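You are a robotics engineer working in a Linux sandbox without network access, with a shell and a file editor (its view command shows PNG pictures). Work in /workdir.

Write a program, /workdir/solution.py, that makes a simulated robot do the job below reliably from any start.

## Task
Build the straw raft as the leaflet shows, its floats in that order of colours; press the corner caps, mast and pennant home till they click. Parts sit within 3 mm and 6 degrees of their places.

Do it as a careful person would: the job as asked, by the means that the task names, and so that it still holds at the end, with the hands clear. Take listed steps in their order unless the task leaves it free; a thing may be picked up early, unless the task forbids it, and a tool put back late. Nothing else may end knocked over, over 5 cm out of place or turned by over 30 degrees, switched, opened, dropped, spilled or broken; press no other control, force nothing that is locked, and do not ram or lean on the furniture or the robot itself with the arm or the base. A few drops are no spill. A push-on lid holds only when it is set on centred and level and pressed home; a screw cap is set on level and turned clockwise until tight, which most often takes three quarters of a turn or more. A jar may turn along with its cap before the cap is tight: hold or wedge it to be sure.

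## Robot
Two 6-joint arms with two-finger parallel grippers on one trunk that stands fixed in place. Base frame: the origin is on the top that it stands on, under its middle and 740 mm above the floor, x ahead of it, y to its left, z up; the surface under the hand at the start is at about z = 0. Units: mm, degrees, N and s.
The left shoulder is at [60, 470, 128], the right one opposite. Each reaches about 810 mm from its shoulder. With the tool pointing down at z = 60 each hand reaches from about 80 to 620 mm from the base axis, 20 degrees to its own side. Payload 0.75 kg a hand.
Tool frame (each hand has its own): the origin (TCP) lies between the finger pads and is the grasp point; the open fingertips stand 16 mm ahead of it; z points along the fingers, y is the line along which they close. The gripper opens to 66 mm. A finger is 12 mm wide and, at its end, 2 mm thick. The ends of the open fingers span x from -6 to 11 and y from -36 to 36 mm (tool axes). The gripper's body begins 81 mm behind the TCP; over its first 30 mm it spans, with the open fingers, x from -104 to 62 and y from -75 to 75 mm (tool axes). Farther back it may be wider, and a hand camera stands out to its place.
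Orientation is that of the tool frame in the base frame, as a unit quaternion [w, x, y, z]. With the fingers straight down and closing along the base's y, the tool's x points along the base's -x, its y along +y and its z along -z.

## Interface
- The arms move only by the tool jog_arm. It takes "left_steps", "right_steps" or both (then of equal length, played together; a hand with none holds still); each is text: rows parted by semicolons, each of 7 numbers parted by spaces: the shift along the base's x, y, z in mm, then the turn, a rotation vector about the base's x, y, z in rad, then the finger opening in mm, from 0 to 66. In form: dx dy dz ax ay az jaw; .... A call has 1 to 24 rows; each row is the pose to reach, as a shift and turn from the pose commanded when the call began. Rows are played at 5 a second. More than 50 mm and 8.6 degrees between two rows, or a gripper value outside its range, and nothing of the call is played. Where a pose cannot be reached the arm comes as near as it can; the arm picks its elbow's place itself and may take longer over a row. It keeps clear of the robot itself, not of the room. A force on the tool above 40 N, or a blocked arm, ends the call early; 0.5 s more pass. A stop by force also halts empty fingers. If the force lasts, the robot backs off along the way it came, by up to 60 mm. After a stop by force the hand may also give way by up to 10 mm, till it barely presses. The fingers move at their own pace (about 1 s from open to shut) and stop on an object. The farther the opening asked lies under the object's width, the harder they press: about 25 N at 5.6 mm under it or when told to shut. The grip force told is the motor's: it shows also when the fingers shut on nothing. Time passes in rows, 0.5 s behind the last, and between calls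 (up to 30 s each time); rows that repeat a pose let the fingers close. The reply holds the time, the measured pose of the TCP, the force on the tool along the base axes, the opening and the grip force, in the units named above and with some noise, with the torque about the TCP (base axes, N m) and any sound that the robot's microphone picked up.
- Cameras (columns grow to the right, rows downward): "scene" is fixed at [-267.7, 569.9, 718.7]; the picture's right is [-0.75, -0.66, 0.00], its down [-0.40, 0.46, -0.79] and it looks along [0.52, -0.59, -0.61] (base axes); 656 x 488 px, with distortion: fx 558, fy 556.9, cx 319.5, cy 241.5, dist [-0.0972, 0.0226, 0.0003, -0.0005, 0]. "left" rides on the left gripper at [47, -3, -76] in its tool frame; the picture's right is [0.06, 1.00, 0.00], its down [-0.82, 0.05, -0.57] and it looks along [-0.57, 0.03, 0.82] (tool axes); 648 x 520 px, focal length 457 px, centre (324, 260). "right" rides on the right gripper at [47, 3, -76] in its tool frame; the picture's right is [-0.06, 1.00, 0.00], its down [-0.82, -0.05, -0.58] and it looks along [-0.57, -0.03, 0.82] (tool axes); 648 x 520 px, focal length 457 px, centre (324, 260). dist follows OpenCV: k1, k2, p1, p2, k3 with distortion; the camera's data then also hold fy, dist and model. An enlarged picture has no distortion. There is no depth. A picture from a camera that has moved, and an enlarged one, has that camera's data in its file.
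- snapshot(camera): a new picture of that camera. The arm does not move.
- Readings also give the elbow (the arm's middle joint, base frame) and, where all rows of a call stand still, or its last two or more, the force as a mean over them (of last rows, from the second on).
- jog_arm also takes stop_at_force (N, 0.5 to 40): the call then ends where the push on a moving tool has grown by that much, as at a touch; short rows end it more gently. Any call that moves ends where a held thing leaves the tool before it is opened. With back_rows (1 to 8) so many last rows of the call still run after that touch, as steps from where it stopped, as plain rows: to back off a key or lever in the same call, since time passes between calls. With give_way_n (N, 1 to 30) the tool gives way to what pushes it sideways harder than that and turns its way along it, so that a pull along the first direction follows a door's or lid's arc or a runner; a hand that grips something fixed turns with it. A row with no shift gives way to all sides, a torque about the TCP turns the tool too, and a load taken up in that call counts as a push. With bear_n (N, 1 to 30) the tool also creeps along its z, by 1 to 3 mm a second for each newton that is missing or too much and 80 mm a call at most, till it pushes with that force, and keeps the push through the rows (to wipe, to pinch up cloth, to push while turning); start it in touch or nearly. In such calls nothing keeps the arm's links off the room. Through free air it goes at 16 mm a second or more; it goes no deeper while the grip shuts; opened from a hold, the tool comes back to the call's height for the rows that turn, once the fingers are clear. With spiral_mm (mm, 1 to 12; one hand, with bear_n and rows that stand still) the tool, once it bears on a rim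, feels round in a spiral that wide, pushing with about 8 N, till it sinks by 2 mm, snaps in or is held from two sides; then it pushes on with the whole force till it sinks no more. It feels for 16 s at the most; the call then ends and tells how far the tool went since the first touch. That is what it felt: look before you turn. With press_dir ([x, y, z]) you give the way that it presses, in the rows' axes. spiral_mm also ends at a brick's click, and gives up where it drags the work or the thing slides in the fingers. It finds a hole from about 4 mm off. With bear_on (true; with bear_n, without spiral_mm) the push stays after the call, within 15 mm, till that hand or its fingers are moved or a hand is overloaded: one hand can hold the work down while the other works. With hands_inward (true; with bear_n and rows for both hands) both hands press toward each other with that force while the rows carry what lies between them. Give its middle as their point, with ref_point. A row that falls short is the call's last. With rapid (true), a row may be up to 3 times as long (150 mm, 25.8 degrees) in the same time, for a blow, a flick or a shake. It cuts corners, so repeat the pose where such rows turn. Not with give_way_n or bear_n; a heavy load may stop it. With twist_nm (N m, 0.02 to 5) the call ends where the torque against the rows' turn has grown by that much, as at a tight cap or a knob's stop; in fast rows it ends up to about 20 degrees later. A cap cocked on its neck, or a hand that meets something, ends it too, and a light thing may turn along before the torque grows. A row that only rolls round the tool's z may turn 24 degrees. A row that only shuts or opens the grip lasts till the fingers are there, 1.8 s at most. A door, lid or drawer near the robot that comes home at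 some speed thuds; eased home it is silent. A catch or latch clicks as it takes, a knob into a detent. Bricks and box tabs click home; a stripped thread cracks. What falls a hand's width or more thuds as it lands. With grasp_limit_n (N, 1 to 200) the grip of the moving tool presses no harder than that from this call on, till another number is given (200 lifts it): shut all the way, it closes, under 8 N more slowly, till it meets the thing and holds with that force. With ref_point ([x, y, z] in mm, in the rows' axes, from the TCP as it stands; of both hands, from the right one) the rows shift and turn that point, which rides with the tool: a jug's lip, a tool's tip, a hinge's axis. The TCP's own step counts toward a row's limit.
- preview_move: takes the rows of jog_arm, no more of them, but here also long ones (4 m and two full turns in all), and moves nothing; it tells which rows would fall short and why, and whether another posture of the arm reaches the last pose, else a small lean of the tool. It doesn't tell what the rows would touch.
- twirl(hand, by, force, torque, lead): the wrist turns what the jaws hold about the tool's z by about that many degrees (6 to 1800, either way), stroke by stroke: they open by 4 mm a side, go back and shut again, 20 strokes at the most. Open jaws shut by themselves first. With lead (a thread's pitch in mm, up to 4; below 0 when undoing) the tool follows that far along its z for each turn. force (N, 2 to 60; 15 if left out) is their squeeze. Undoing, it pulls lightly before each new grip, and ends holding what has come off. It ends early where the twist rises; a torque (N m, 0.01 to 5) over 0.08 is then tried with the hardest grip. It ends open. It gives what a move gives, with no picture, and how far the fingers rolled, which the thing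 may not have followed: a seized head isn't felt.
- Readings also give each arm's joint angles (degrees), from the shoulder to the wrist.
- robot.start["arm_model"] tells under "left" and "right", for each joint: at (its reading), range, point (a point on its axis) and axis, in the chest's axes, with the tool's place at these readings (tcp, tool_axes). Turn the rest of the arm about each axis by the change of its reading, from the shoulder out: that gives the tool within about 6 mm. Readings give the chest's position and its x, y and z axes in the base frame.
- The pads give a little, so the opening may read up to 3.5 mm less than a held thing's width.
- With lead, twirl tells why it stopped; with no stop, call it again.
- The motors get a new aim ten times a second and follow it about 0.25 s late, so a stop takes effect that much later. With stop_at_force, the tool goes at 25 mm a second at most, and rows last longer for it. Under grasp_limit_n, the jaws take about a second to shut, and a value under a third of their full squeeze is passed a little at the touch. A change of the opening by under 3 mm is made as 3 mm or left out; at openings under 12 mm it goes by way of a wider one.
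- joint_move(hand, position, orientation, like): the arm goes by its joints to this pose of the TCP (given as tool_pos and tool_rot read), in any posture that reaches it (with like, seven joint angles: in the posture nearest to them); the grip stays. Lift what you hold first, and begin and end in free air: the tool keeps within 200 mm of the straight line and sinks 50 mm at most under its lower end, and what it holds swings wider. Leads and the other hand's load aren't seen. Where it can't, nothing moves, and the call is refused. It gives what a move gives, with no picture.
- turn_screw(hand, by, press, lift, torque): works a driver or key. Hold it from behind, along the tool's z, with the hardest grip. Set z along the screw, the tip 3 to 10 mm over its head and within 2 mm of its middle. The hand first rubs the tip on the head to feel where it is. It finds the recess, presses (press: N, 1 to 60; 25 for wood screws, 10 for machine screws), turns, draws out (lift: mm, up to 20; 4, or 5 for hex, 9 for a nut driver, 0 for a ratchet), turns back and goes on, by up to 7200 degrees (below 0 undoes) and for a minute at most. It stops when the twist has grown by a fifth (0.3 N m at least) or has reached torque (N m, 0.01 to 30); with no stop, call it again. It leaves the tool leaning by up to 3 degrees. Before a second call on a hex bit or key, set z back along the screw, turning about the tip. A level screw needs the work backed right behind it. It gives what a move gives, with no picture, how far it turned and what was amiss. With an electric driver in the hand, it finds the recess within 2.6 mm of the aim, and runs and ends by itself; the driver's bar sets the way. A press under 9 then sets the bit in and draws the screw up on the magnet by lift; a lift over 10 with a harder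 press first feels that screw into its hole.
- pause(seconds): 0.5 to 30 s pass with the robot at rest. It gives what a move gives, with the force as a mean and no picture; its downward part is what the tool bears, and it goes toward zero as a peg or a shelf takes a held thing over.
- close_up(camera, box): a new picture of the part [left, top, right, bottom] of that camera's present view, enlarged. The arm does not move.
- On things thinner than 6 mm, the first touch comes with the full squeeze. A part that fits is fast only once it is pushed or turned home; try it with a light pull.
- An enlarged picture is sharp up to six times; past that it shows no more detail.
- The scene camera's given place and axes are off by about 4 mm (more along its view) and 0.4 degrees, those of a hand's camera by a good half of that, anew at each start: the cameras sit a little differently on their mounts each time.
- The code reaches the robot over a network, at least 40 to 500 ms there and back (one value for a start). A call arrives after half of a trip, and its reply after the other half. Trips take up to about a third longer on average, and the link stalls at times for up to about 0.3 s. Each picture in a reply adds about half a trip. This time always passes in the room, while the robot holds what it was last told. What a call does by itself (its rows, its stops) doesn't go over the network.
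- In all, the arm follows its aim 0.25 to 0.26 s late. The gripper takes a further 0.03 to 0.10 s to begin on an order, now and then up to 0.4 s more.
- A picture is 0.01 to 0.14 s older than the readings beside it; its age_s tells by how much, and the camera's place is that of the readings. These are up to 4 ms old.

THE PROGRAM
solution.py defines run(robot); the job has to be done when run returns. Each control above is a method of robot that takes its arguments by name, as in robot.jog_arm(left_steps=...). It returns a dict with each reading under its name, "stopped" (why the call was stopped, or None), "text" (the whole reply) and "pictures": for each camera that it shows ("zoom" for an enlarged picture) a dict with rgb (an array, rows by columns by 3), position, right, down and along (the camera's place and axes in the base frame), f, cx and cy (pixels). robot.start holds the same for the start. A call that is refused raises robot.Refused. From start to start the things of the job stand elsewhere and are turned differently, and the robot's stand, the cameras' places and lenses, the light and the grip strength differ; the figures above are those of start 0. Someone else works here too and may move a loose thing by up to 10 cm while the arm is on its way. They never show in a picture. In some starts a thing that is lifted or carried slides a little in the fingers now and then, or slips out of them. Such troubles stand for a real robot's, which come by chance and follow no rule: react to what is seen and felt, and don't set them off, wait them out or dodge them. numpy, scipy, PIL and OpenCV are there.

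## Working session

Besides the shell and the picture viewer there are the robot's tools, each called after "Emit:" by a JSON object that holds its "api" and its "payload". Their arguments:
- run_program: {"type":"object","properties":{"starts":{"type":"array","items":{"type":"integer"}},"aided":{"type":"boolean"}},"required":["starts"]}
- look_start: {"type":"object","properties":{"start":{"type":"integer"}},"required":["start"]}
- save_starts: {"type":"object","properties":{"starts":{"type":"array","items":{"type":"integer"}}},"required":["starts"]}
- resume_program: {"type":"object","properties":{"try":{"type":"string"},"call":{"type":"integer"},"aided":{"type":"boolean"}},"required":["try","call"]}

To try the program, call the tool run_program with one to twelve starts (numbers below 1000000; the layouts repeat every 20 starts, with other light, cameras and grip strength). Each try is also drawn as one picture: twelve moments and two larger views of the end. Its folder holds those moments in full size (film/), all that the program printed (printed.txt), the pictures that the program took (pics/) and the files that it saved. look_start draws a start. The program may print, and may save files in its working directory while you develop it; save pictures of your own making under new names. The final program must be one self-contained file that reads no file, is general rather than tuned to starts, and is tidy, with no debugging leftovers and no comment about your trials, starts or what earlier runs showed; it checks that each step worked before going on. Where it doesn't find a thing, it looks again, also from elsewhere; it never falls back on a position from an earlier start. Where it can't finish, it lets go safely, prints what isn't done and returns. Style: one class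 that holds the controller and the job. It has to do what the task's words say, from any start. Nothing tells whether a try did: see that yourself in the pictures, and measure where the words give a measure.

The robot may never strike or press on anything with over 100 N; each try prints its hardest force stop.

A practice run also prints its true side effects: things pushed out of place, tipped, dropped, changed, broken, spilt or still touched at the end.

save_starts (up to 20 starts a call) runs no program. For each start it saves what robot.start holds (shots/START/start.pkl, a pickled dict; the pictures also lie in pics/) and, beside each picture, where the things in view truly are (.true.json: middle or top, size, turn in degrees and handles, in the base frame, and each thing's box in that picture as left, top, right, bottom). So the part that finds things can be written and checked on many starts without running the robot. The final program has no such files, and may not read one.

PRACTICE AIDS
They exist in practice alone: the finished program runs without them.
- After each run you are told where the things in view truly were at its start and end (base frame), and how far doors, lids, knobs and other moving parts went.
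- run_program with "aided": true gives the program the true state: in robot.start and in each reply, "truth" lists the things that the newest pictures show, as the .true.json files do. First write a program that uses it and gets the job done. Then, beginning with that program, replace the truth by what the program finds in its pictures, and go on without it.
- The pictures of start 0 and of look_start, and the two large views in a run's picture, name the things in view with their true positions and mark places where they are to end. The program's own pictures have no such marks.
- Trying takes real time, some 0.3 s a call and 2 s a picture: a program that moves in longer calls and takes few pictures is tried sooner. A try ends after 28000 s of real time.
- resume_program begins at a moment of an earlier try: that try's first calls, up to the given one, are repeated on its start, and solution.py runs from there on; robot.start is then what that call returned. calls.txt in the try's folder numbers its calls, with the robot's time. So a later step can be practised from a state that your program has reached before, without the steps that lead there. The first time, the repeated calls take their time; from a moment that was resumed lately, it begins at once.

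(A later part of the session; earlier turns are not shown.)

View /workdir/dev/m0.png

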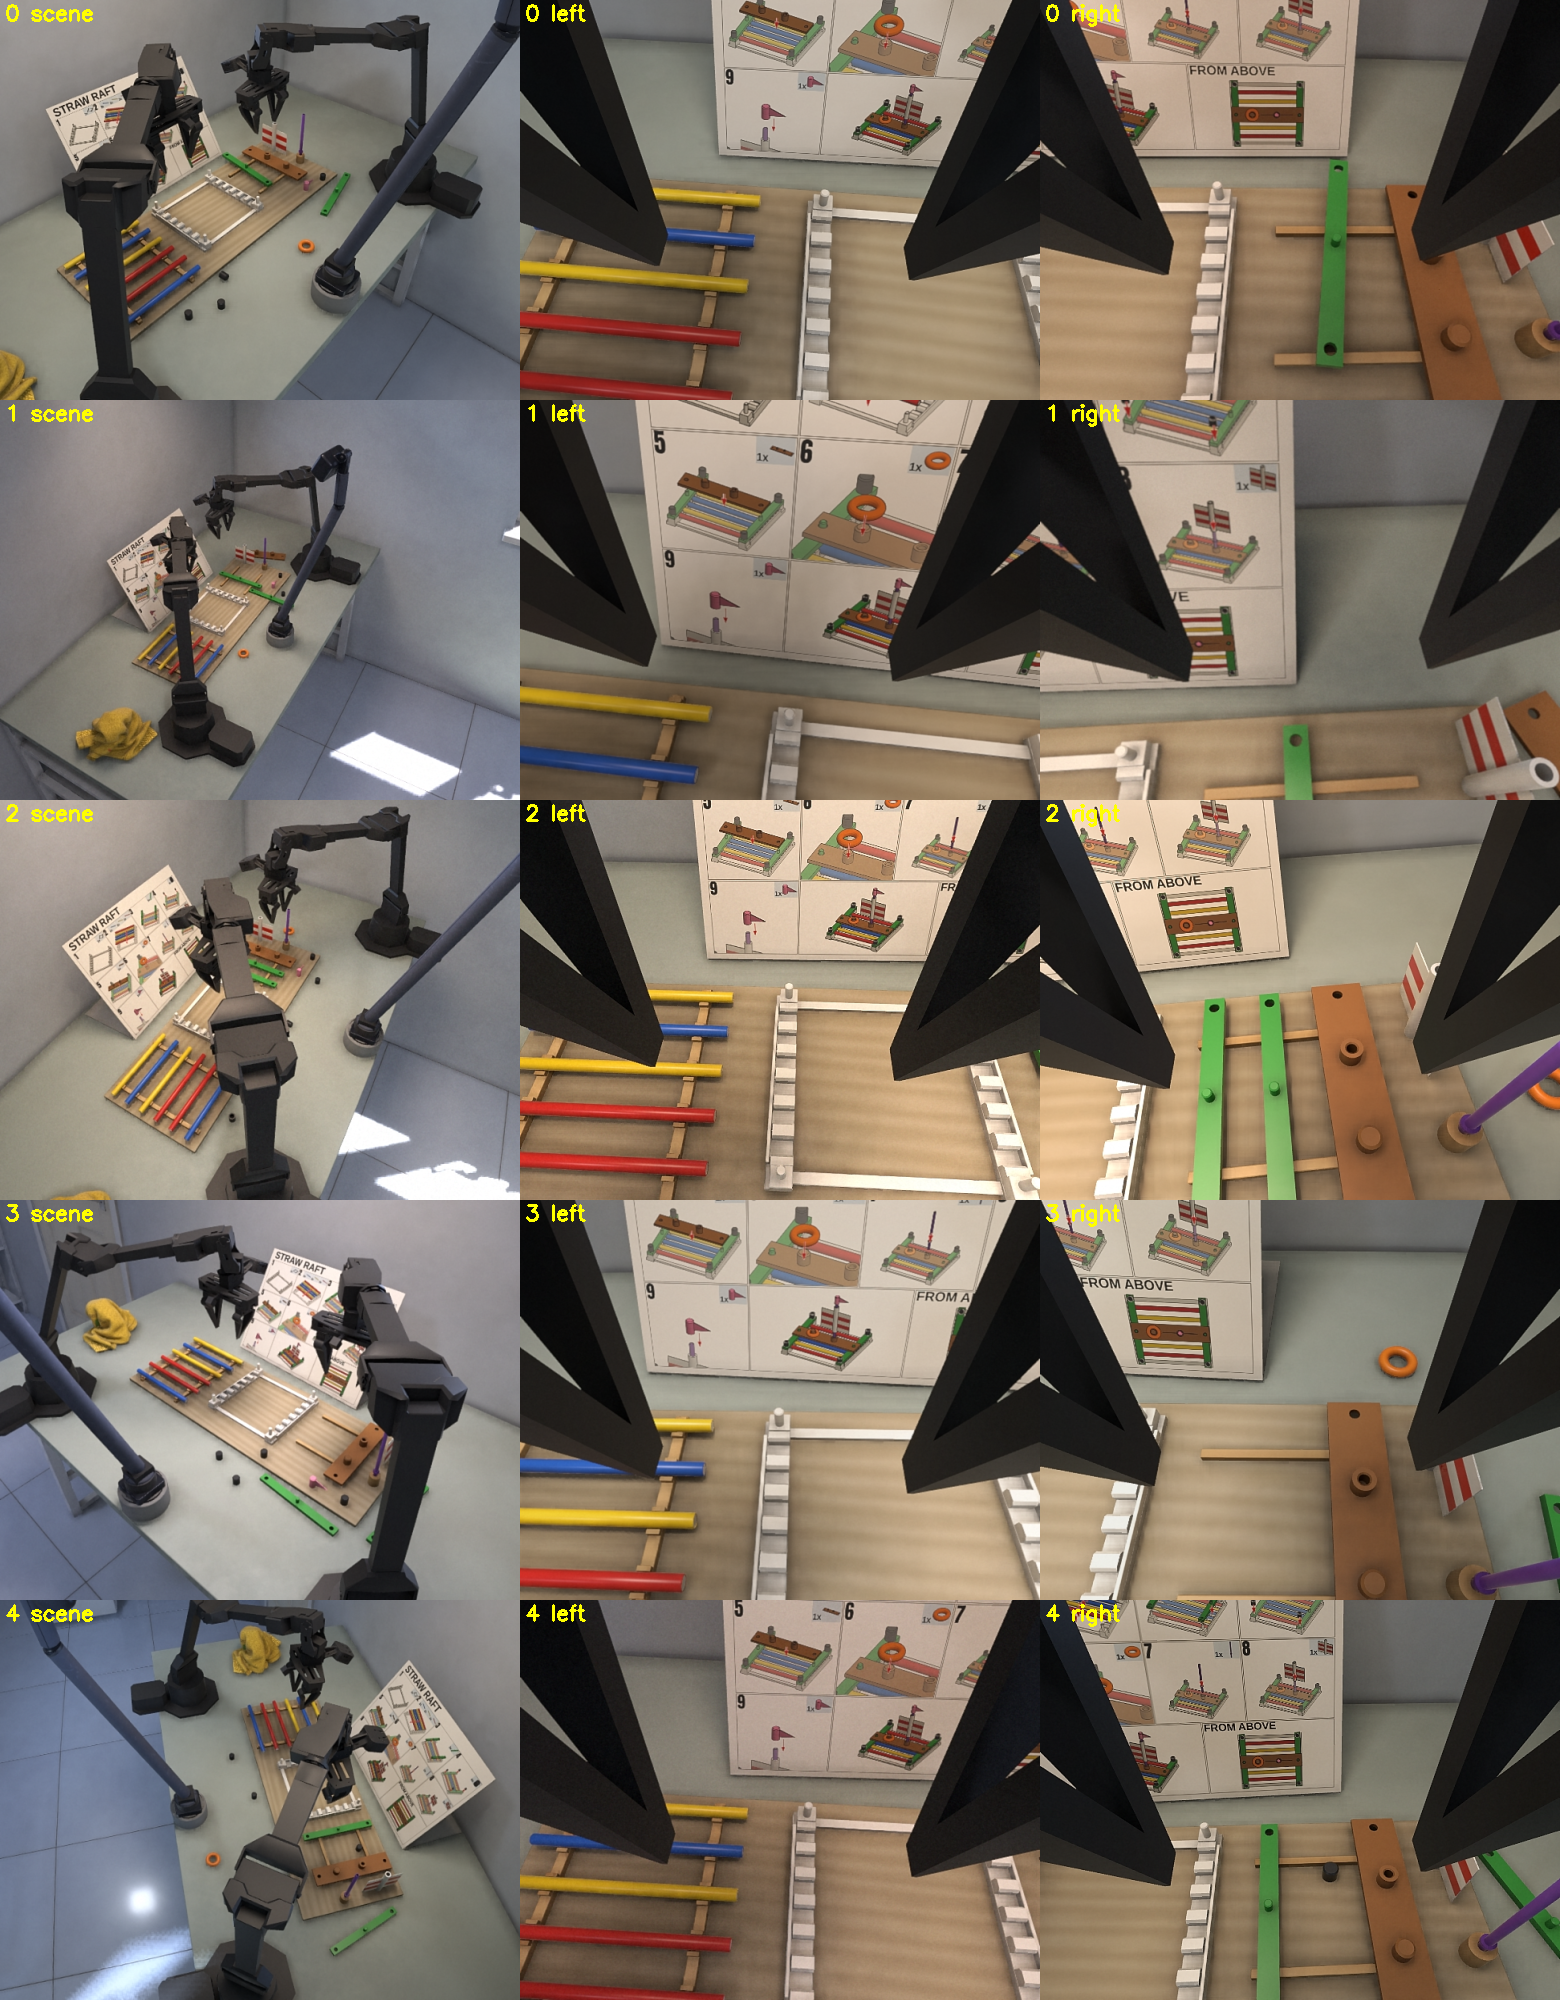

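```bash
cd /workdir; cat > dev/lay.py <<'E'
import json
for s in range(20):
    th={}
    for c in ('scene','left','right'):
        for t in json.load(open(f'shots/{s}/pics/000_{c}.true.json'))['things']:
            th[(t['name'],tuple(t['centre']))]=t
    out=[]
    fl=[]
    for k in sorted(th):
        t=th[k]; n=t['name'].split()[-1]
        c=[int(x) for x in t['centre']]
        if n=='float': fl.append((c[0],c[1],t['name'][0],t['yaw'])); continue
        out.append(f"{n}{c}".replace(' ','')+(f"y{int(t['yaw'])}" if n not in('ring','mast') and (n!='cap' or t['tilt'] not in (0,180)) else '')+(f"T{t['tilt']}" if t['tilt'] else ''))
    fl.sort()
    print(s,''.join(f[2] for f in fl),fl[0][:2],set(f[3] for f in fl),' '.join(out))
E
python3 dev/lay.py
```

```text
0 brryby (252, 250) {-90.0} cap[156,180,9] cap[186,242,9] cap[204,123,8]y-88T90 cap[242,-308,18] deck[385,-268,28]y0 bar[182,-287,10]y-166 bar[421,-190,27]y-97 ring[125,-70,6] mast[340,-335,84] sail[435,-330,54]y0
1 brryby (152, 250) {-90.0} cap[97,-225,9] cap[156,-317,18] deck[300,-429,11]y19 bar[125,-172,19]y-92 bar[285,-205,27]y-90 ring[77,133,6] pennant[150,-255,21]y-90 mast[240,-335,84] sail[335,-330,54]y0 frame[280,0,29]y-90
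2 brryby (252, 350) {-90.0} cap[190,-148,9] cap[194,352,9]T180 cap[195,44,8]y83T87 cap[242,-231,18] deck[385,-168,28]y0 bar[385,-105,27]y-90 bar[385,-55,27]y-90 ring[372,-328,6] mast[340,-235,84] sail[435,-230,54]y0
3 brryby (252, 250) {-90.0} cap[158,-108,9] cap[184,-32,9] cap[248,-110,18] cap[256,-314,18] deck[385,-268,28]y0 bar[197,-240,10]y-4 bar[311,-412,10]y-98 ring[550,-319,6] mast[340,-335,84] sail[435,-330,54]y0
4 brryby (252, 250) {-90.0} cap[155,166,9] cap[190,12,9] cap[425,-216,18] deck[385,-268,28]y0 bar[364,-418,10]y-73 bar[385,-155,27]y-90 ring[39,-154,6] mast[340,-335,84] sail[435,-330,54]y0 frame[380,0,29]y-90
5 brryby (152, 250) {-90.0} cap[78,-56,9] cap[104,208,9] cap[110,-60,9] cap[428,-267,9]T180 deck[315,-400,11]y173 bar[285,-205,27]y-90 bar[411,-65,10]y1 ring[65,-165,6] mast[240,-335,84] sail[335,-330,54]y0
6 brryby (152, 250) {-90.0} cap[49,-187,9] cap[110,136,8]y92T90 cap[155,-117,18] cap[412,92,9] deck[285,-268,28]y0 bar[285,-205,27]y-90 bar[285,-155,27]y-90 ring[440,-275,6] mast[240,-335,84] sail[335,-330,54]y0
7 brryby (252, 250) {-90.0} cap[182,194,9] cap[196,-31,9] cap[254,-158,18] cap[349,129,18] deck[385,-268,28]y0 bar[385,-205,27]y-90 bar[385,-155,27]y-90 ring[124,-36,6] mast[340,-335,84] sail[435,-330,54]y0
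8 brryby (252, 250) {-90.0} cap[200,193,9] cap[211,-306,9] cap[512,147,9] cap[518,-2,9] deck[386,-417,11]y-8 bar[385,-155,27]y-90 bar[521,-268,20]y96T6 ring[151,-46,6] mast[340,-335,84] sail[435,-330,54]y0
9 brryby (252, 250) {-90.0} cap[148,-147,9] cap[510,-19,8]y97T87 deck[385,-268,28]y0 bar[284,-152,24]y-98T5 bar[311,-428,10]y-125 ring[237,-48,15] pennant[250,-255,21]y-90 mast[340,-335,84] sail[435,-330,54]y0 frame[380,0,29]y-90
10 brryby (252, 250) {-90.0} cap[188,201,9] cap[202,56,9] cap[207,-226,9] cap[505,39,9] deck[199,-316,18]y-1T4 bar[385,-205,27]y-90 bar[385,-155,27]y-90 ring[121,-72,6] mast[340,-335,84] sail[435,-330,54]y0
11 brryby (252, 350) {-90.0} cap[170,-125,9] cap[212,-53,9] cap[517,193,9] cap[518,294,9] deck[276,-305,11]y-7 bar[385,-55,27]y-90 bar[396,-131,27]y67 ring[97,-187,6] mast[340,-235,84] sail[435,-230,54]y0
12 brryby (252, 250) {-90.0} cap[195,-21,9] cap[214,-338,9] cap[216,19,9] cap[396,-190,18] deck[411,-272,28]y-177 bar[351,-423,10]y97 bar[385,-155,27]y-90 ring[97,-30,6] mast[340,-335,84] sail[435,-330,54]y0
13 brryby (252, 350) {-90.0} cap[152,-158,9] cap[192,339,9] cap[195,18,9] cap[509,6,9] deck[385,-168,28]y0 bar[240,57,19]y172 bar[385,-105,27]y-90 ring[240,-313,6] mast[340,-235,84] sail[435,-230,54]y0
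14 brryby (202, 300) {-90.0} cap[104,-128,9] cap[151,-78,9] cap[155,-138,9] cap[177,63,18] deck[411,-374,16]y151T4 bar[335,-155,27]y-90 bar[335,-105,27]y-90 ring[162,-283,10]T18 mast[290,-285,84] sail[385,-280,54]y0
15 brryby (252, 250) {-90.0} cap[201,-279,9] deck[385,-268,28]y0 bar[200,-334,17]y87T4 bar[339,-168,27]y-66T5 ring[135,-141,6] pennant[250,-254,21]y-90 mast[340,-335,84] board[360,0,20]y-90 sail[435,-330,54]y0 frame[380,0,29]y-90
16 brryby (152, 250) {-90.0} cap[59,-135,9] cap[93,4,9] cap[101,-62,9] cap[133,81,18] deck[285,-268,28]y0 bar[60,-198,15]y-86T3 bar[285,-155,27]y-90 ring[152,-160,15] mast[240,-335,84] sail[335,-330,54]y0
17 brryby (202, 300) {-90.0} cap[141,-107,9] cap[159,91,9] cap[186,-155,18] cap[195,48,18] deck[276,-341,11]y2 bar[335,-155,27]y-90 bar[335,-105,27]y-90 ring[196,-265,15] mast[290,-285,84] sail[385,-280,54]y0
18 brryby (252, 350) {-90.0} cap[154,-166,9] cap[197,59,9] cap[207,150,9] deck[385,-168,28]y0 bar[302,-294,10]y98 bar[367,-53,27]y77 ring[233,-83,15] pennant[250,-154,21]y-90 mast[340,-235,84] sail[435,-230,54]y0
19 brryby (202, 300) {-90.0} cap[149,-19,9] cap[159,279,9] cap[207,-59,18] cap[314,-218,18] deck[136,-257,16]y-101T6 bar[194,-97,21]y-91T5 bar[420,-334,13]y-97T31 ring[391,-358,6] mast[290,-285,84] sail[385,-280,54]y0
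```

```bash
cd /workdir; cat > dev/base.py <<'E'
import numpy as np, cv2, pickle, json, time
from scipy.spatial.transform import Rotation as Rot
DOWN=np.diag([-1.,1,-1])
def Rz(d): return Rot.from_euler('z',d,degrees=True).as_matrix()
def Ry(d): return Rot.from_euler('y',d,degrees=True).as_matrix()
def Rx(d): return Rot.from_euler('x',d,degrees=True).as_matrix()
def q2m(q): return Rot.from_quat([q[1],q[2],q[3],q[0]]).as_matrix()
class B:
    def __init__(s,robot):
        s.r=robot; s.last=robot.start; s.n=0
        s.cmd={h:[np.array(robot.start[h+'_tool_pos'],float),q2m(robot.start[h+'_tool_rot']),float(robot.start[h+'_gripper_width'])] for h in('left','right')}
    def pose(s,h): return np.array(s.last[h+'_tool_pos'],float),q2m(s.last[h+'_tool_rot'])
    def go(s,h,p=None,R=None,jaw=None,step=40,hold=0,**kw):
        p0,R0,j0=s.cmd[h]
        p=p0 if p is None else np.array(p,float); R=R0 if R is None else R; jaw=j0 if jaw is None else jaw
        rv=Rot.from_matrix(R@R0.T).as_rotvec(); d=p-p0
        n=max(1,int(np.ceil(max(np.linalg.norm(d)/step,np.degrees(np.linalg.norm(rv))/8))))
        if n+hold>24:
            s.go(h,p0+d/2,Rot.from_rotvec(rv/2).as_matrix()@R0,jaw,step,0,**kw)
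            return s.go(h,p,R,jaw,step,hold,**kw)
        rows=[list(d*k/n)+list(rv*k/n)+[jaw] for k in list(range(1,n+1))+[n]*hold]
        txt='; '.join(' '.join(f'{v:.4f}' for v in r) for r in rows)
        s.last=s.r.jog_arm(**{h+'_steps':txt},**kw)
        s.cmd[h]=[p,R,jaw]
        return s.last
    def save(s,name,obj):
        pickle.dump(obj,open(name+'.pkl','wb'))
E
cat dev/base.py > solution.py; cat >> solution.py <<'E'
def run(robot):
    b=B(robot)
    r=b.go('right',[300,-250,300],DOWN)
    print(r['text']); print(list(r.keys()), list(r['pictures'].keys()))
    r=b.go('left',[400,20,300],Ry(-22)@DOWN)
    print(r['text'])
    r=robot.snapshot(camera='left'); print(r['text'],list(r.keys()))
    r=b.go('left',[400,20,220],Ry(-22)@DOWN)
    r=robot.snapshot(camera='left')
    for box in ([100,0,330,180],[320,0,550,180],[100,150,330,330],[320,150,550,330],[200,300,450,500]):
        r=robot.close_up(camera='left',box=box); print(r['text'],{k:(v if k!='rgb' else v.shape) for k,v in r['pictures']['zoom'].items()})
    r=b.go('left',[380,20,380],Ry(-12)@DOWN)
    r=robot.snapshot(camera='left')
    r=b.go('left',[330,20,260],Ry(-50)@DOWN)
    r=robot.snapshot(camera='left')
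E
```

```text
(no output)
```

Emit:
{"api": "run_program", "payload": {"starts": [0], "aided": true}}

```text
start 0: the program ran to its end; ended at 9 s after 14 calls; force stops 0; side effects: none; picture: runs/003_start0/film.png
truly, at the start (base frame, mm): red float middle [295.0, 250.0, 23.0], turned -90.0 degrees; yellow float middle [381.0, 250.0, 23.0], turned -90.0 degrees; blue float middle [252.0, 250.0, 23.0], turned -90.0 degrees; blue float middle [424.0, 250.0, 23.0], turned -90.0 degrees; yellow float middle [467.0, 250.0, 23.0], turned -90.0 degrees; red float middle [338.0, 250.0, 23.0], turned -90.0 degrees; green clamp bar middle [182.0, -287.0, 10.0], turned -166.0 degrees; green clamp bar middle [421.0, -190.0, 27.0], turned -97.0 degrees; brown deck middle [385.0, -268.0, 28.0], turned 0.0 degrees; orange life ring middle [125.0, -70.0, 6.0], turned -23.0 degrees; striped sail middle [435.0, -330.0, 54.0], turned 0.0 degrees; black corner cap middle [186.0, 242.0, 9.0], turned 176.0 degrees; black corner cap middle [204.0, 123.0, 8.0], turned -88.0 degrees; black corner cap middle [242.0, -308.0, 18.0], turned -47.0 degrees; black corner cap middle [156.0, 180.0, 9.0], turned 8.0 degrees; purple mast middle [340.0, -335.0, 84.0], turned -90.0 degrees
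truly, at the end (base frame, mm): red float middle [295.0, 250.0, 23.0], turned -90.0 degrees; yellow float middle [381.0, 250.0, 23.0], turned -90.0 degrees; blue float middle [252.0, 250.0, 23.0], turned -90.0 degrees; blue float middle [424.0, 250.0, 23.0], turned -90.0 degrees; yellow float middle [467.0, 250.0, 23.0], turned -90.0 degrees; red float middle [338.0, 250.0, 23.0], turned -90.0 degrees; green clamp bar middle [182.0, -287.0, 10.0], turned -166.0 degrees; green clamp bar middle [421.0, -190.0, 27.0], turned -97.0 degrees; brown deck middle [385.0, -268.0, 28.0], turned 0.0 degrees; orange life ring middle [125.0, -70.0, 6.0], turned -23.0 degrees; striped sail middle [435.0, -330.0, 54.0], turned 0.0 degrees; black corner cap middle [186.0, 242.0, 9.0], turned 176.0 degrees; black corner cap middle [204.0, 123.0, 8.0], turned -88.0 degrees; black corner cap middle [242.0, -308.0, 18.0], turned -47.0 degrees; black corner cap middle [156.0, 180.0, 9.0], turned 8.0 degrees; purple mast middle [340.0, -335.0, 84.0], turned -90.0 degrees
n about the tool's z of", 'chest position', 'chest axes', 'truth', 'pictures'] []
t: 2.7
left_tool_pos: [377.7, 51.8, 281.3]
left_tool_rot: [0.124, 0.002, 0.992, -0.002]
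left_force: [-3.2, 6.0, -2.0]
left_torque: [-0.24, -0.09, -0.09]
left_gripper_width: 66.0
left_grip_force: 0.0
left_joint angles: [57.2, 42.2, 0.0, 14.5, -12.9, 114.8, 50.6]
left_elbow: [192.8, 263.0, 310.2]
left hand out of reach, approached as far as the arm can: row 3 (row 3: the arm is stretched; short by 13.0 mm and 2.0 degrees)
right_tool_pos: [302.2, -245.8, 299.2]
right_tool_rot: [-0.002, -0.001, 1.0, -0.001]
right_force: [6.9, 6.7, 4.2]
right_torque: [0.24, -0.17, 0.0]
right_gripper_width: 66.0
right_grip_force: 0.1
right_joint angles: [42.8, -4.0, 0.0, 81.0, 0.0, 103.2, 42.7]
right_elbow: [88.0, -444.1, 431.2]
left joints allow a turn about the tool's z of: [220.0, -120.0]
chest position: [0.1, 0.0, 128.0]
chest axes: [[1.0, 0.0, 0.0], [0.0, 1.0, 0.0], [0.0, 0.0, 1.0]]
taken ['stopped', 'text', 'taken', 'truth', 'pictures']
2.82 times; it has an f, cx and cy of its own {'position': array([314.6,  49.5, 252.6]), 'right': array([-0.0537,  0.9985,  0.009 ]), 'down': array([0.6517, 0.0282, 0.758 ]), 'along': array([ 0.7566,  0.0466, -0.6522]), 'f': 1286.6, 'cx': 631.1, 'cy': 732.5, 'age_s': 0.048, 'rgb': (520, 648, 3)}
2.82 times; it has an f, cx and cy of its own {'position': array([314.5,  49.6, 252.6]), 'right': array([-0.0536,  0.9985,  0.009 ]), 'down': array([0.6517, 0.0282, 0.758 ]), 'along': array([ 0.7566,  0.0465, -0.6522]), 'f': 1286.6, 'cx': 11.3, 'cy': 732.5, 'age_s': 0.031, 'rgb': (520, 648, 3)}
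2.82 times; it has an f, cx and cy of its own {'position': array([314.5,  49.6, 252.7]), 'right': array([-0.0536,  0.9985,  0.0089]), 'down': array([0.6516, 0.0282, 0.758 ]), 'along': array([ 0.7566,  0.0465, -0.6522]), 'f': 1286.6, 'cx': 631.1, 'cy': 316.3, 'age_s': 0.048, 'rgb': (520, 648, 3)}
2.82 times; it has an f, cx and cy of its own {'position': array([314.5,  49.6, 252.7]), 'right': array([-0.0536,  0.9985,  0.0089]), 'down': array([0.6516, 0.0282, 0.758 ]), 'along': array([ 0.7566,  0.0465, -0.6522]), 'f': 1286.6, 'cx': 11.3, 'cy': 316.3, 'age_s': 0.031, 'rgb': (520, 648, 3)}
2.59 times; it has an f, cx and cy of its own {'position': array([314.5,  49.6, 252.7]), 'right': array([-0.0536,  0.9985,  0.0089]), 'down': array([0.6516, 0.0283, 0.758 ]), 'along': array([ 0.7566,  0.0464, -0.6522]), 'f': 1183.7, 'cx': 321.4, 'cy': -102.9, 'age_s': 0.024, 'rgb': (520, 648, 3)}
```

```bash
cd /workdir; ls runs/003_start0 runs/003_start0/pics; head -c 1800 runs/003_start0/printed.txt; cat runs/003_start0/calls.txt | cut -c1-200; cat > dev/cat.py <<'E'
import sys,cv2,numpy as np
# usage: cat.py out cols scale flip files...
out,cols,sc,flip=sys.argv[1],int(sys.argv[2]),float(sys.argv[3]),int(sys.argv[4])
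ims=[]
for f in sys.argv[5:]:
    im=cv2.imread(f)
    if flip and 'scene' not in f: im=im[::-1,::-1].copy()
    im=cv2.resize(im,(int(648*sc),int(520*sc)),interpolation=cv2.INTER_AREA if sc<1 else cv2.INTER_CUBIC)
    cv2.putText(im,f.split('/')[-1][:-4],(5,16),0,0.5,(0,255,255),1)
    ims.append(im)
while len(ims)%cols: ims.append(ims[0]*0)
cv2.imwrite(out,np.vstack([np.hstack(ims[i:i+cols]) for i in range(0,len(ims),cols)]))
E
python3 dev/cat.py dev/o.png 3 0.8 1 $(ls runs/003_start0/pics/*.png | grep -v 000_)
```

```text
runs/003_start0:
calls.txt
film
film.png
pics
printed.txt
solution.py

runs/003_start0/pics:
000_left.json
000_left.png
000_right.json
000_right.png
000_scene.json
000_scene.png
003_left.json
003_left.png
005_left.json
005_left.png
006_zoom.json
006_zoom.png
007_zoom.json
007_zoom.png
008_zoom.json
008_zoom.png
009_zoom.json
009_zoom.png
010_zoom.json
010_zoom.png
013_left.json
013_left.png
015_left.json
015_left.png
t: 1.4
left_tool_pos: [333.4, 112.9, 242.9]
left_tool_rot: [-0.005, 0.003, 1.0, 0.006]
left_force: [-5.0, 6.1, -4.2]
left_torque: [-0.26, -0.11, 0.02]
left_gripper_width: 66.0
left_grip_force: 0.1
left_joint angles: [52.5, 19.8, 0.0, 60.1, 0.1, 101.1, 52.2]
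left_elbow: [156.1, 345.0, 390.0]
right_tool_pos: [302.5, -245.4, 299.2]
right_tool_rot: [-0.001, 0.0, 1.0, -0.001]
right_force: [6.9, 7.9, 3.4]
right_torque: [0.24, -0.16, -0.02]
right_gripper_width: 66.0
right_grip_force: 0.0
right_joint angles: [42.8, -4.0, 0.0, 81.0, 0.0, 103.2, 42.7]
right_elbow: [88.0, -444.1, 431.2]
right joints allow a turn about the tool's z of: [130.0, -210.0]
chest position: [0.1, 0.0, 128.0]
chest axes: [[1.0, 0.0, 0.0], [0.0, 1.0, 0.0], [0.0, 0.0, 1.0]]
['stopped', 'text', 't', 'left_tool_pos', 'left_tool_rot', 'left_force', 'left_torque', 'left_gripper_width', 'left_grip_force', 'left_joint angles', 'left_elbow', 'right_tool_pos', 'right_tool_rot', 'right_force', 'right_torque', 'right_gripper_width', 'right_grip_force', 'right_joint angles', 'right_elbow', "right joints allow a turn about the tool's z of", 'chest position', 'chest axes', 'truth', 'pictures'] []
t: 2.7
left_tool_pos: [377.7, 51.8, 281.3]
left_tool_rot: [0.124, 0.002, 0.992, -0.002]
left_force: [-3.2, 6.0, -2.0]
left_torque: [-0.24, -0.09, -0.09]
left_gripper_width: 66.0
left_grip_force: 0.0
left_joint angles: [57.2, 42.2, 0.0, 14.5, -12.9, 114.8, 50.6]
left_elbow: [192.8, 263.0, 310.2]
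left hand out of reach, approached as far as the arm can: row 3 (row 3: the arm is stretched; short by 13.0 mm and 2.0 degrees)
right_tool_pos: [302.2, -245.8, 299.2]
right_tool_rot: [-0.002, -0.001, 1.0, -0.001]
right_force: [6.9, 6.7, 4.2]
right_torque: [0.24, -0.17, 0.0]
right_gripper_width: 66.0
right_grip_force: 0.1
right_joint angle1 1.4 s jog_arm
2 2.7 s jog_arm
3 2.8 s snapshot
4 4.1 s jog_arm
5 4.2 s snapshot
6 4.3 s close_up
7 4.5 s close_up
8 4.6 s close_up
9 4.8 s close_up
10 4.9 s close_up
11 6.3 s jog_arm
12 6.4 s snapshot
13 8.2 s jog_arm
14 8.5 s snapshot
```

View /workdir/dev/o.png

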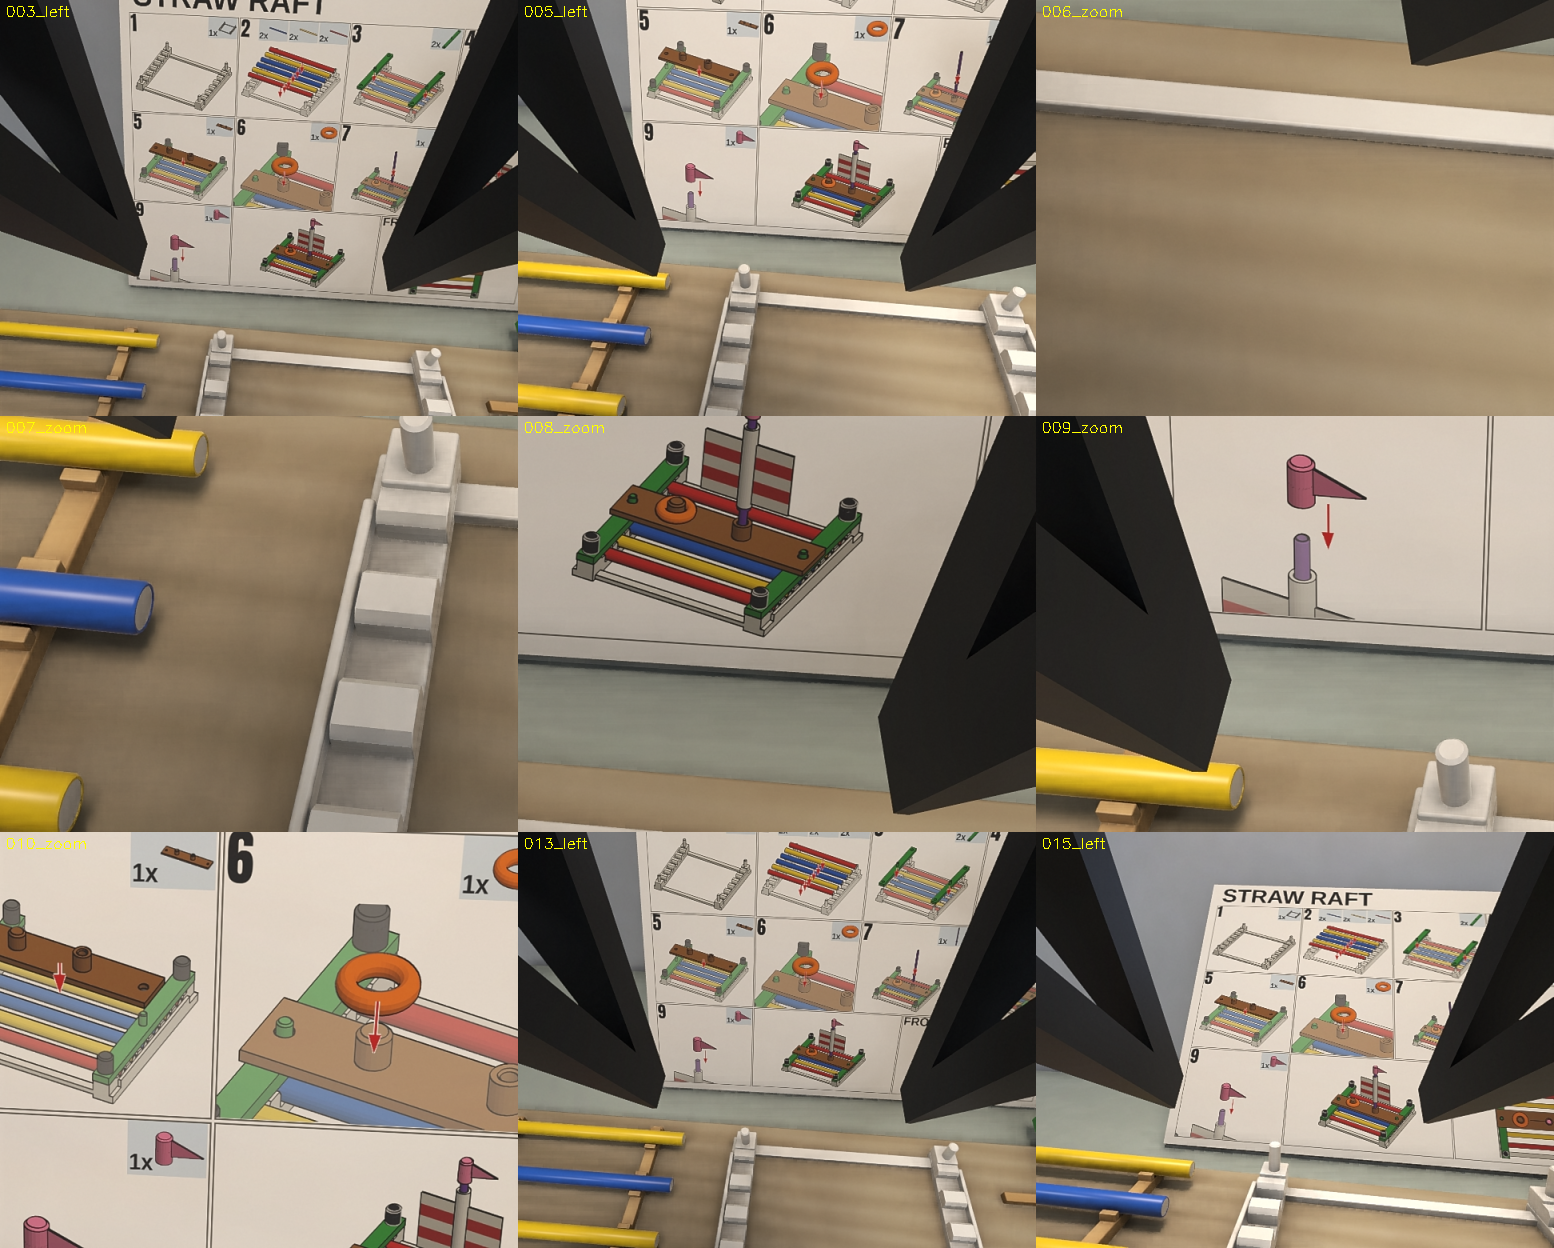

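```bash
cd /workdir; ls runs/003_start0/film; python3 -c "
import cv2; print(cv2.imread('runs/003_start0/film.png').shape)"
```

```text
00_0s.png
01_0s.png
02_0s.png
03_6s.png
04_6s.png
05_6s.png
06_6s.png
07_6s.png
08_6s.png
09_9s.png
10_9s.png
11_9s.png
(1000, 1280, 3)
```

View /workdir/runs/003_start0/film.png

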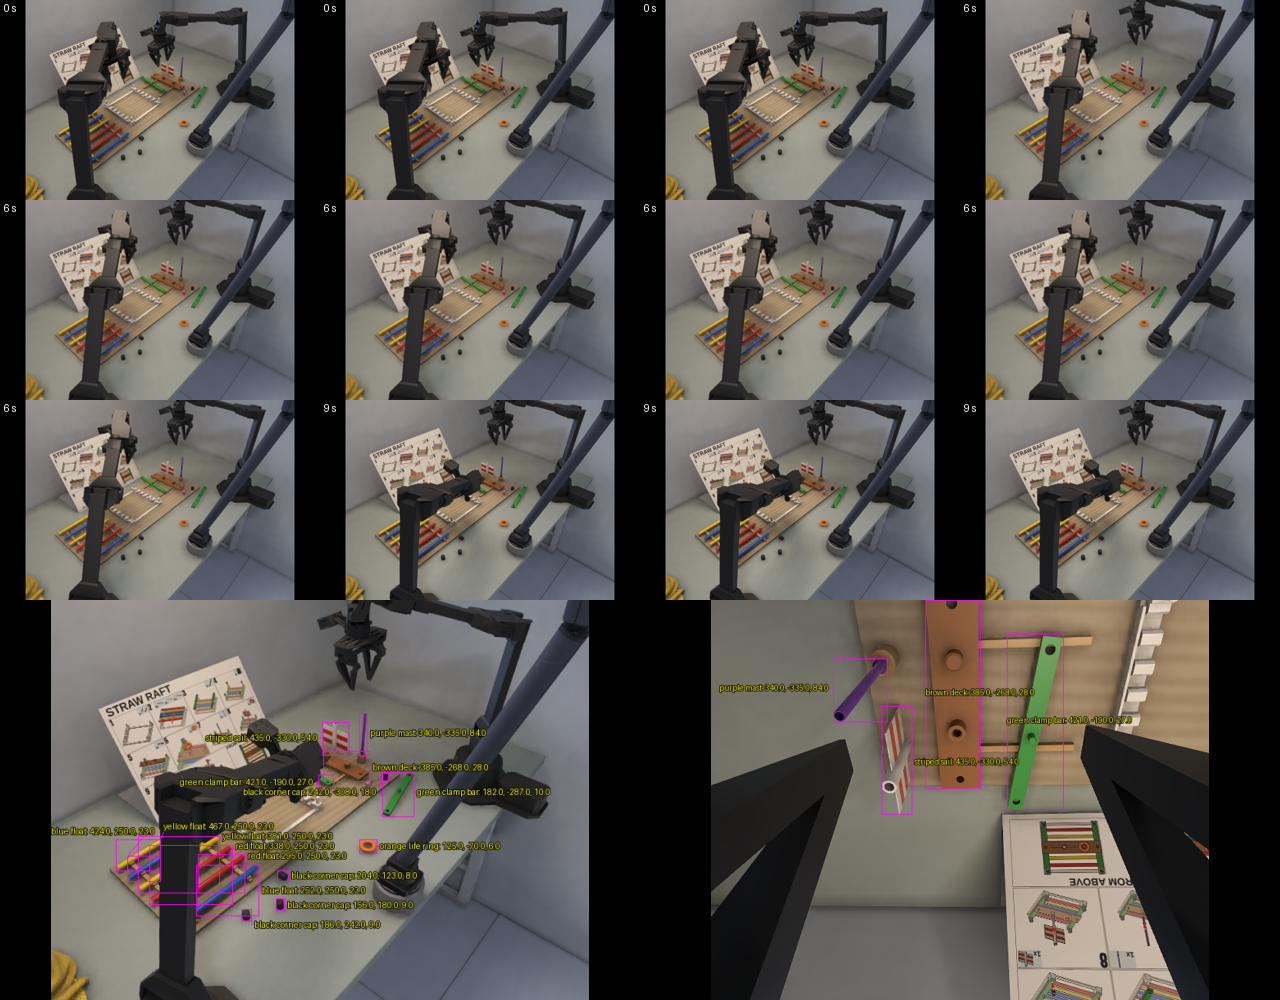

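```bash
cd /workdir; cat >> dev/base.py <<'E'
    def zoom_at(s,h,P,half):
        c=s.camnow(h); d=np.array(P,float)-c[0]; x=c[1].T@d
        u,v=324+457*x[0]/x[2],260+457*x[1]/x[2]; w=457*half/x[2]; hh=w*520/648
        u=np.clip(u,w,648-w); v=np.clip(v,hh,520-hh)
        return s.r.close_up(camera=h,box=[int(u-w),int(v-hh),int(u+w),int(v+hh)])
    def camnow(s,h):
        p,R=s.pose(h); sg=1 if h=='left' else -1
        M=np.array([[.06*sg,1,0],[-.82,.05*sg,-.57],[-.57,.03*sg,.82]]).T
        return p+R@np.array([47,-3*sg,-76.]),R@M
E
cat dev/base.py > solution.py; cat >> solution.py <<'E'
def run(robot):
    b=B(robot)
    b.go('left',[250,300,300],DOWN)
    b.go('right',[350,-130,280],Ry(-22)@DOWN,hold=2)
    r=robot.snapshot(camera='right')
    b.go('right',[330,-70,280],Ry(-30)@DOWN,hold=2)
    r=robot.snapshot(camera='right')
    for box in ([180,330,400,506],[180,180,400,356],[300,330,520,506],[300,180,520,356]):
        robot.close_up(camera='right',box=box)
    b.go('right',[330,-160,280],Ry(-30)@DOWN,hold=2)
    r=robot.snapshot(camera='right')
    for box in ([220,330,440,506],[220,180,440,356]):
        robot.close_up(camera='right',box=box)
    b.go('right',[200,-280,200],DOWN,hold=2)
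    robot.snapshot(camera='right')
    b.zoom_at('right',[250,-255,21],45)
    b.zoom_at('right',[340,-335,30],45)
    b.zoom_at('right',[385,-268,28],70)
    b.go('right',[250,-330,190],Ry(-25)@DOWN,hold=2)
    robot.snapshot(camera='right')
    b.zoom_at('right',[435,-330,54],80)
    b.go('left',[170,160,120],DOWN,hold=2)
    robot.snapshot(camera='left')
    b.zoom_at('left',[204,123,8],30)
    b.zoom_at('left',[156,180,8],30)
    b.go('left',[280,60,130],DOWN,hold=2)
    robot.snapshot(camera='left')
    b.zoom_at('left',[292,90,30],40)
E
```

```text
(no output)
```

Emit:
{"api": "run_program", "payload": {"starts": [0], "aided": true}}

```text
start 0: the program ran to its end; ended at 18 s after 28 calls; force stops 0; side effects: none; picture: runs/004_start0/film.png
truly, at the start (base frame, mm): red float middle [295.0, 250.0, 23.0], turned -90.0 degrees; yellow float middle [381.0, 250.0, 23.0], turned -90.0 degrees; blue float middle [252.0, 250.0, 23.0], turned -90.0 degrees; blue float middle [424.0, 250.0, 23.0], turned -90.0 degrees; yellow float middle [467.0, 250.0, 23.0], turned -90.0 degrees; red float middle [338.0, 250.0, 23.0], turned -90.0 degrees; green clamp bar middle [182.0, -287.0, 10.0], turned -166.0 degrees; green clamp bar middle [421.0, -190.0, 27.0], turned -97.0 degrees; brown deck middle [385.0, -268.0, 28.0], turned 0.0 degrees; orange life ring middle [125.0, -70.0, 6.0], turned -23.0 degrees; striped sail middle [435.0, -330.0, 54.0], turned 0.0 degrees; black corner cap middle [186.0, 242.0, 9.0], turned 176.0 degrees; black corner cap middle [204.0, 123.0, 8.0], turned -88.0 degrees; black corner cap middle [242.0, -308.0, 18.0], turned -47.0 degrees; black corner cap middle [156.0, 180.0, 9.0], turned 8.0 degrees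; purple mast middle [340.0, -335.0, 84.0], turned -90.0 degrees
truly, at the end (base frame, mm): red float middle [295.0, 250.0, 23.0], turned -90.0 degrees; yellow float middle [381.0, 250.0, 23.0], turned -90.0 degrees; blue float middle [252.0, 250.0, 23.0], turned -90.0 degrees; blue float middle [424.0, 250.0, 23.0], turned -90.0 degrees; yellow float middle [467.0, 250.0, 23.0], turned -90.0 degrees; red float middle [338.0, 250.0, 23.0], turned -90.0 degrees; green clamp bar middle [182.0, -287.0, 10.0], turned -166.0 degrees; green clamp bar middle [421.0, -190.0, 27.0], turned -97.0 degrees; brown deck middle [385.0, -268.0, 28.0], turned 0.0 degrees; orange life ring middle [125.0, -70.0, 6.0], turned -23.0 degrees; striped sail middle [435.0, -330.0, 54.0], turned 0.0 degrees; black corner cap middle [186.0, 242.0, 9.0], turned 176.0 degrees; black corner cap middle [204.0, 123.0, 8.0], turned -88.0 degrees; black corner cap middle [242.0, -308.0, 18.0], turned -47.0 degrees; black corner cap middle [156.0, 180.0, 9.0], turned 8.0 degrees; purple mast middle [340.0, -335.0, 84.0], turned -90.0 degrees
```

```bash
cd /workdir; d=$(ls -d runs/* | tail -1); ls $d/pics/*.png | grep -v 000_ > /tmp/l; cat /tmp/l | wc -l; python3 dev/cat.py dev/o.png 3 0.9 1 $(head -9 /tmp/l); python3 dev/cat.py dev/o2.png 4 0.75 1 $(tail -n +10 /tmp/l)
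```

```text
20
```

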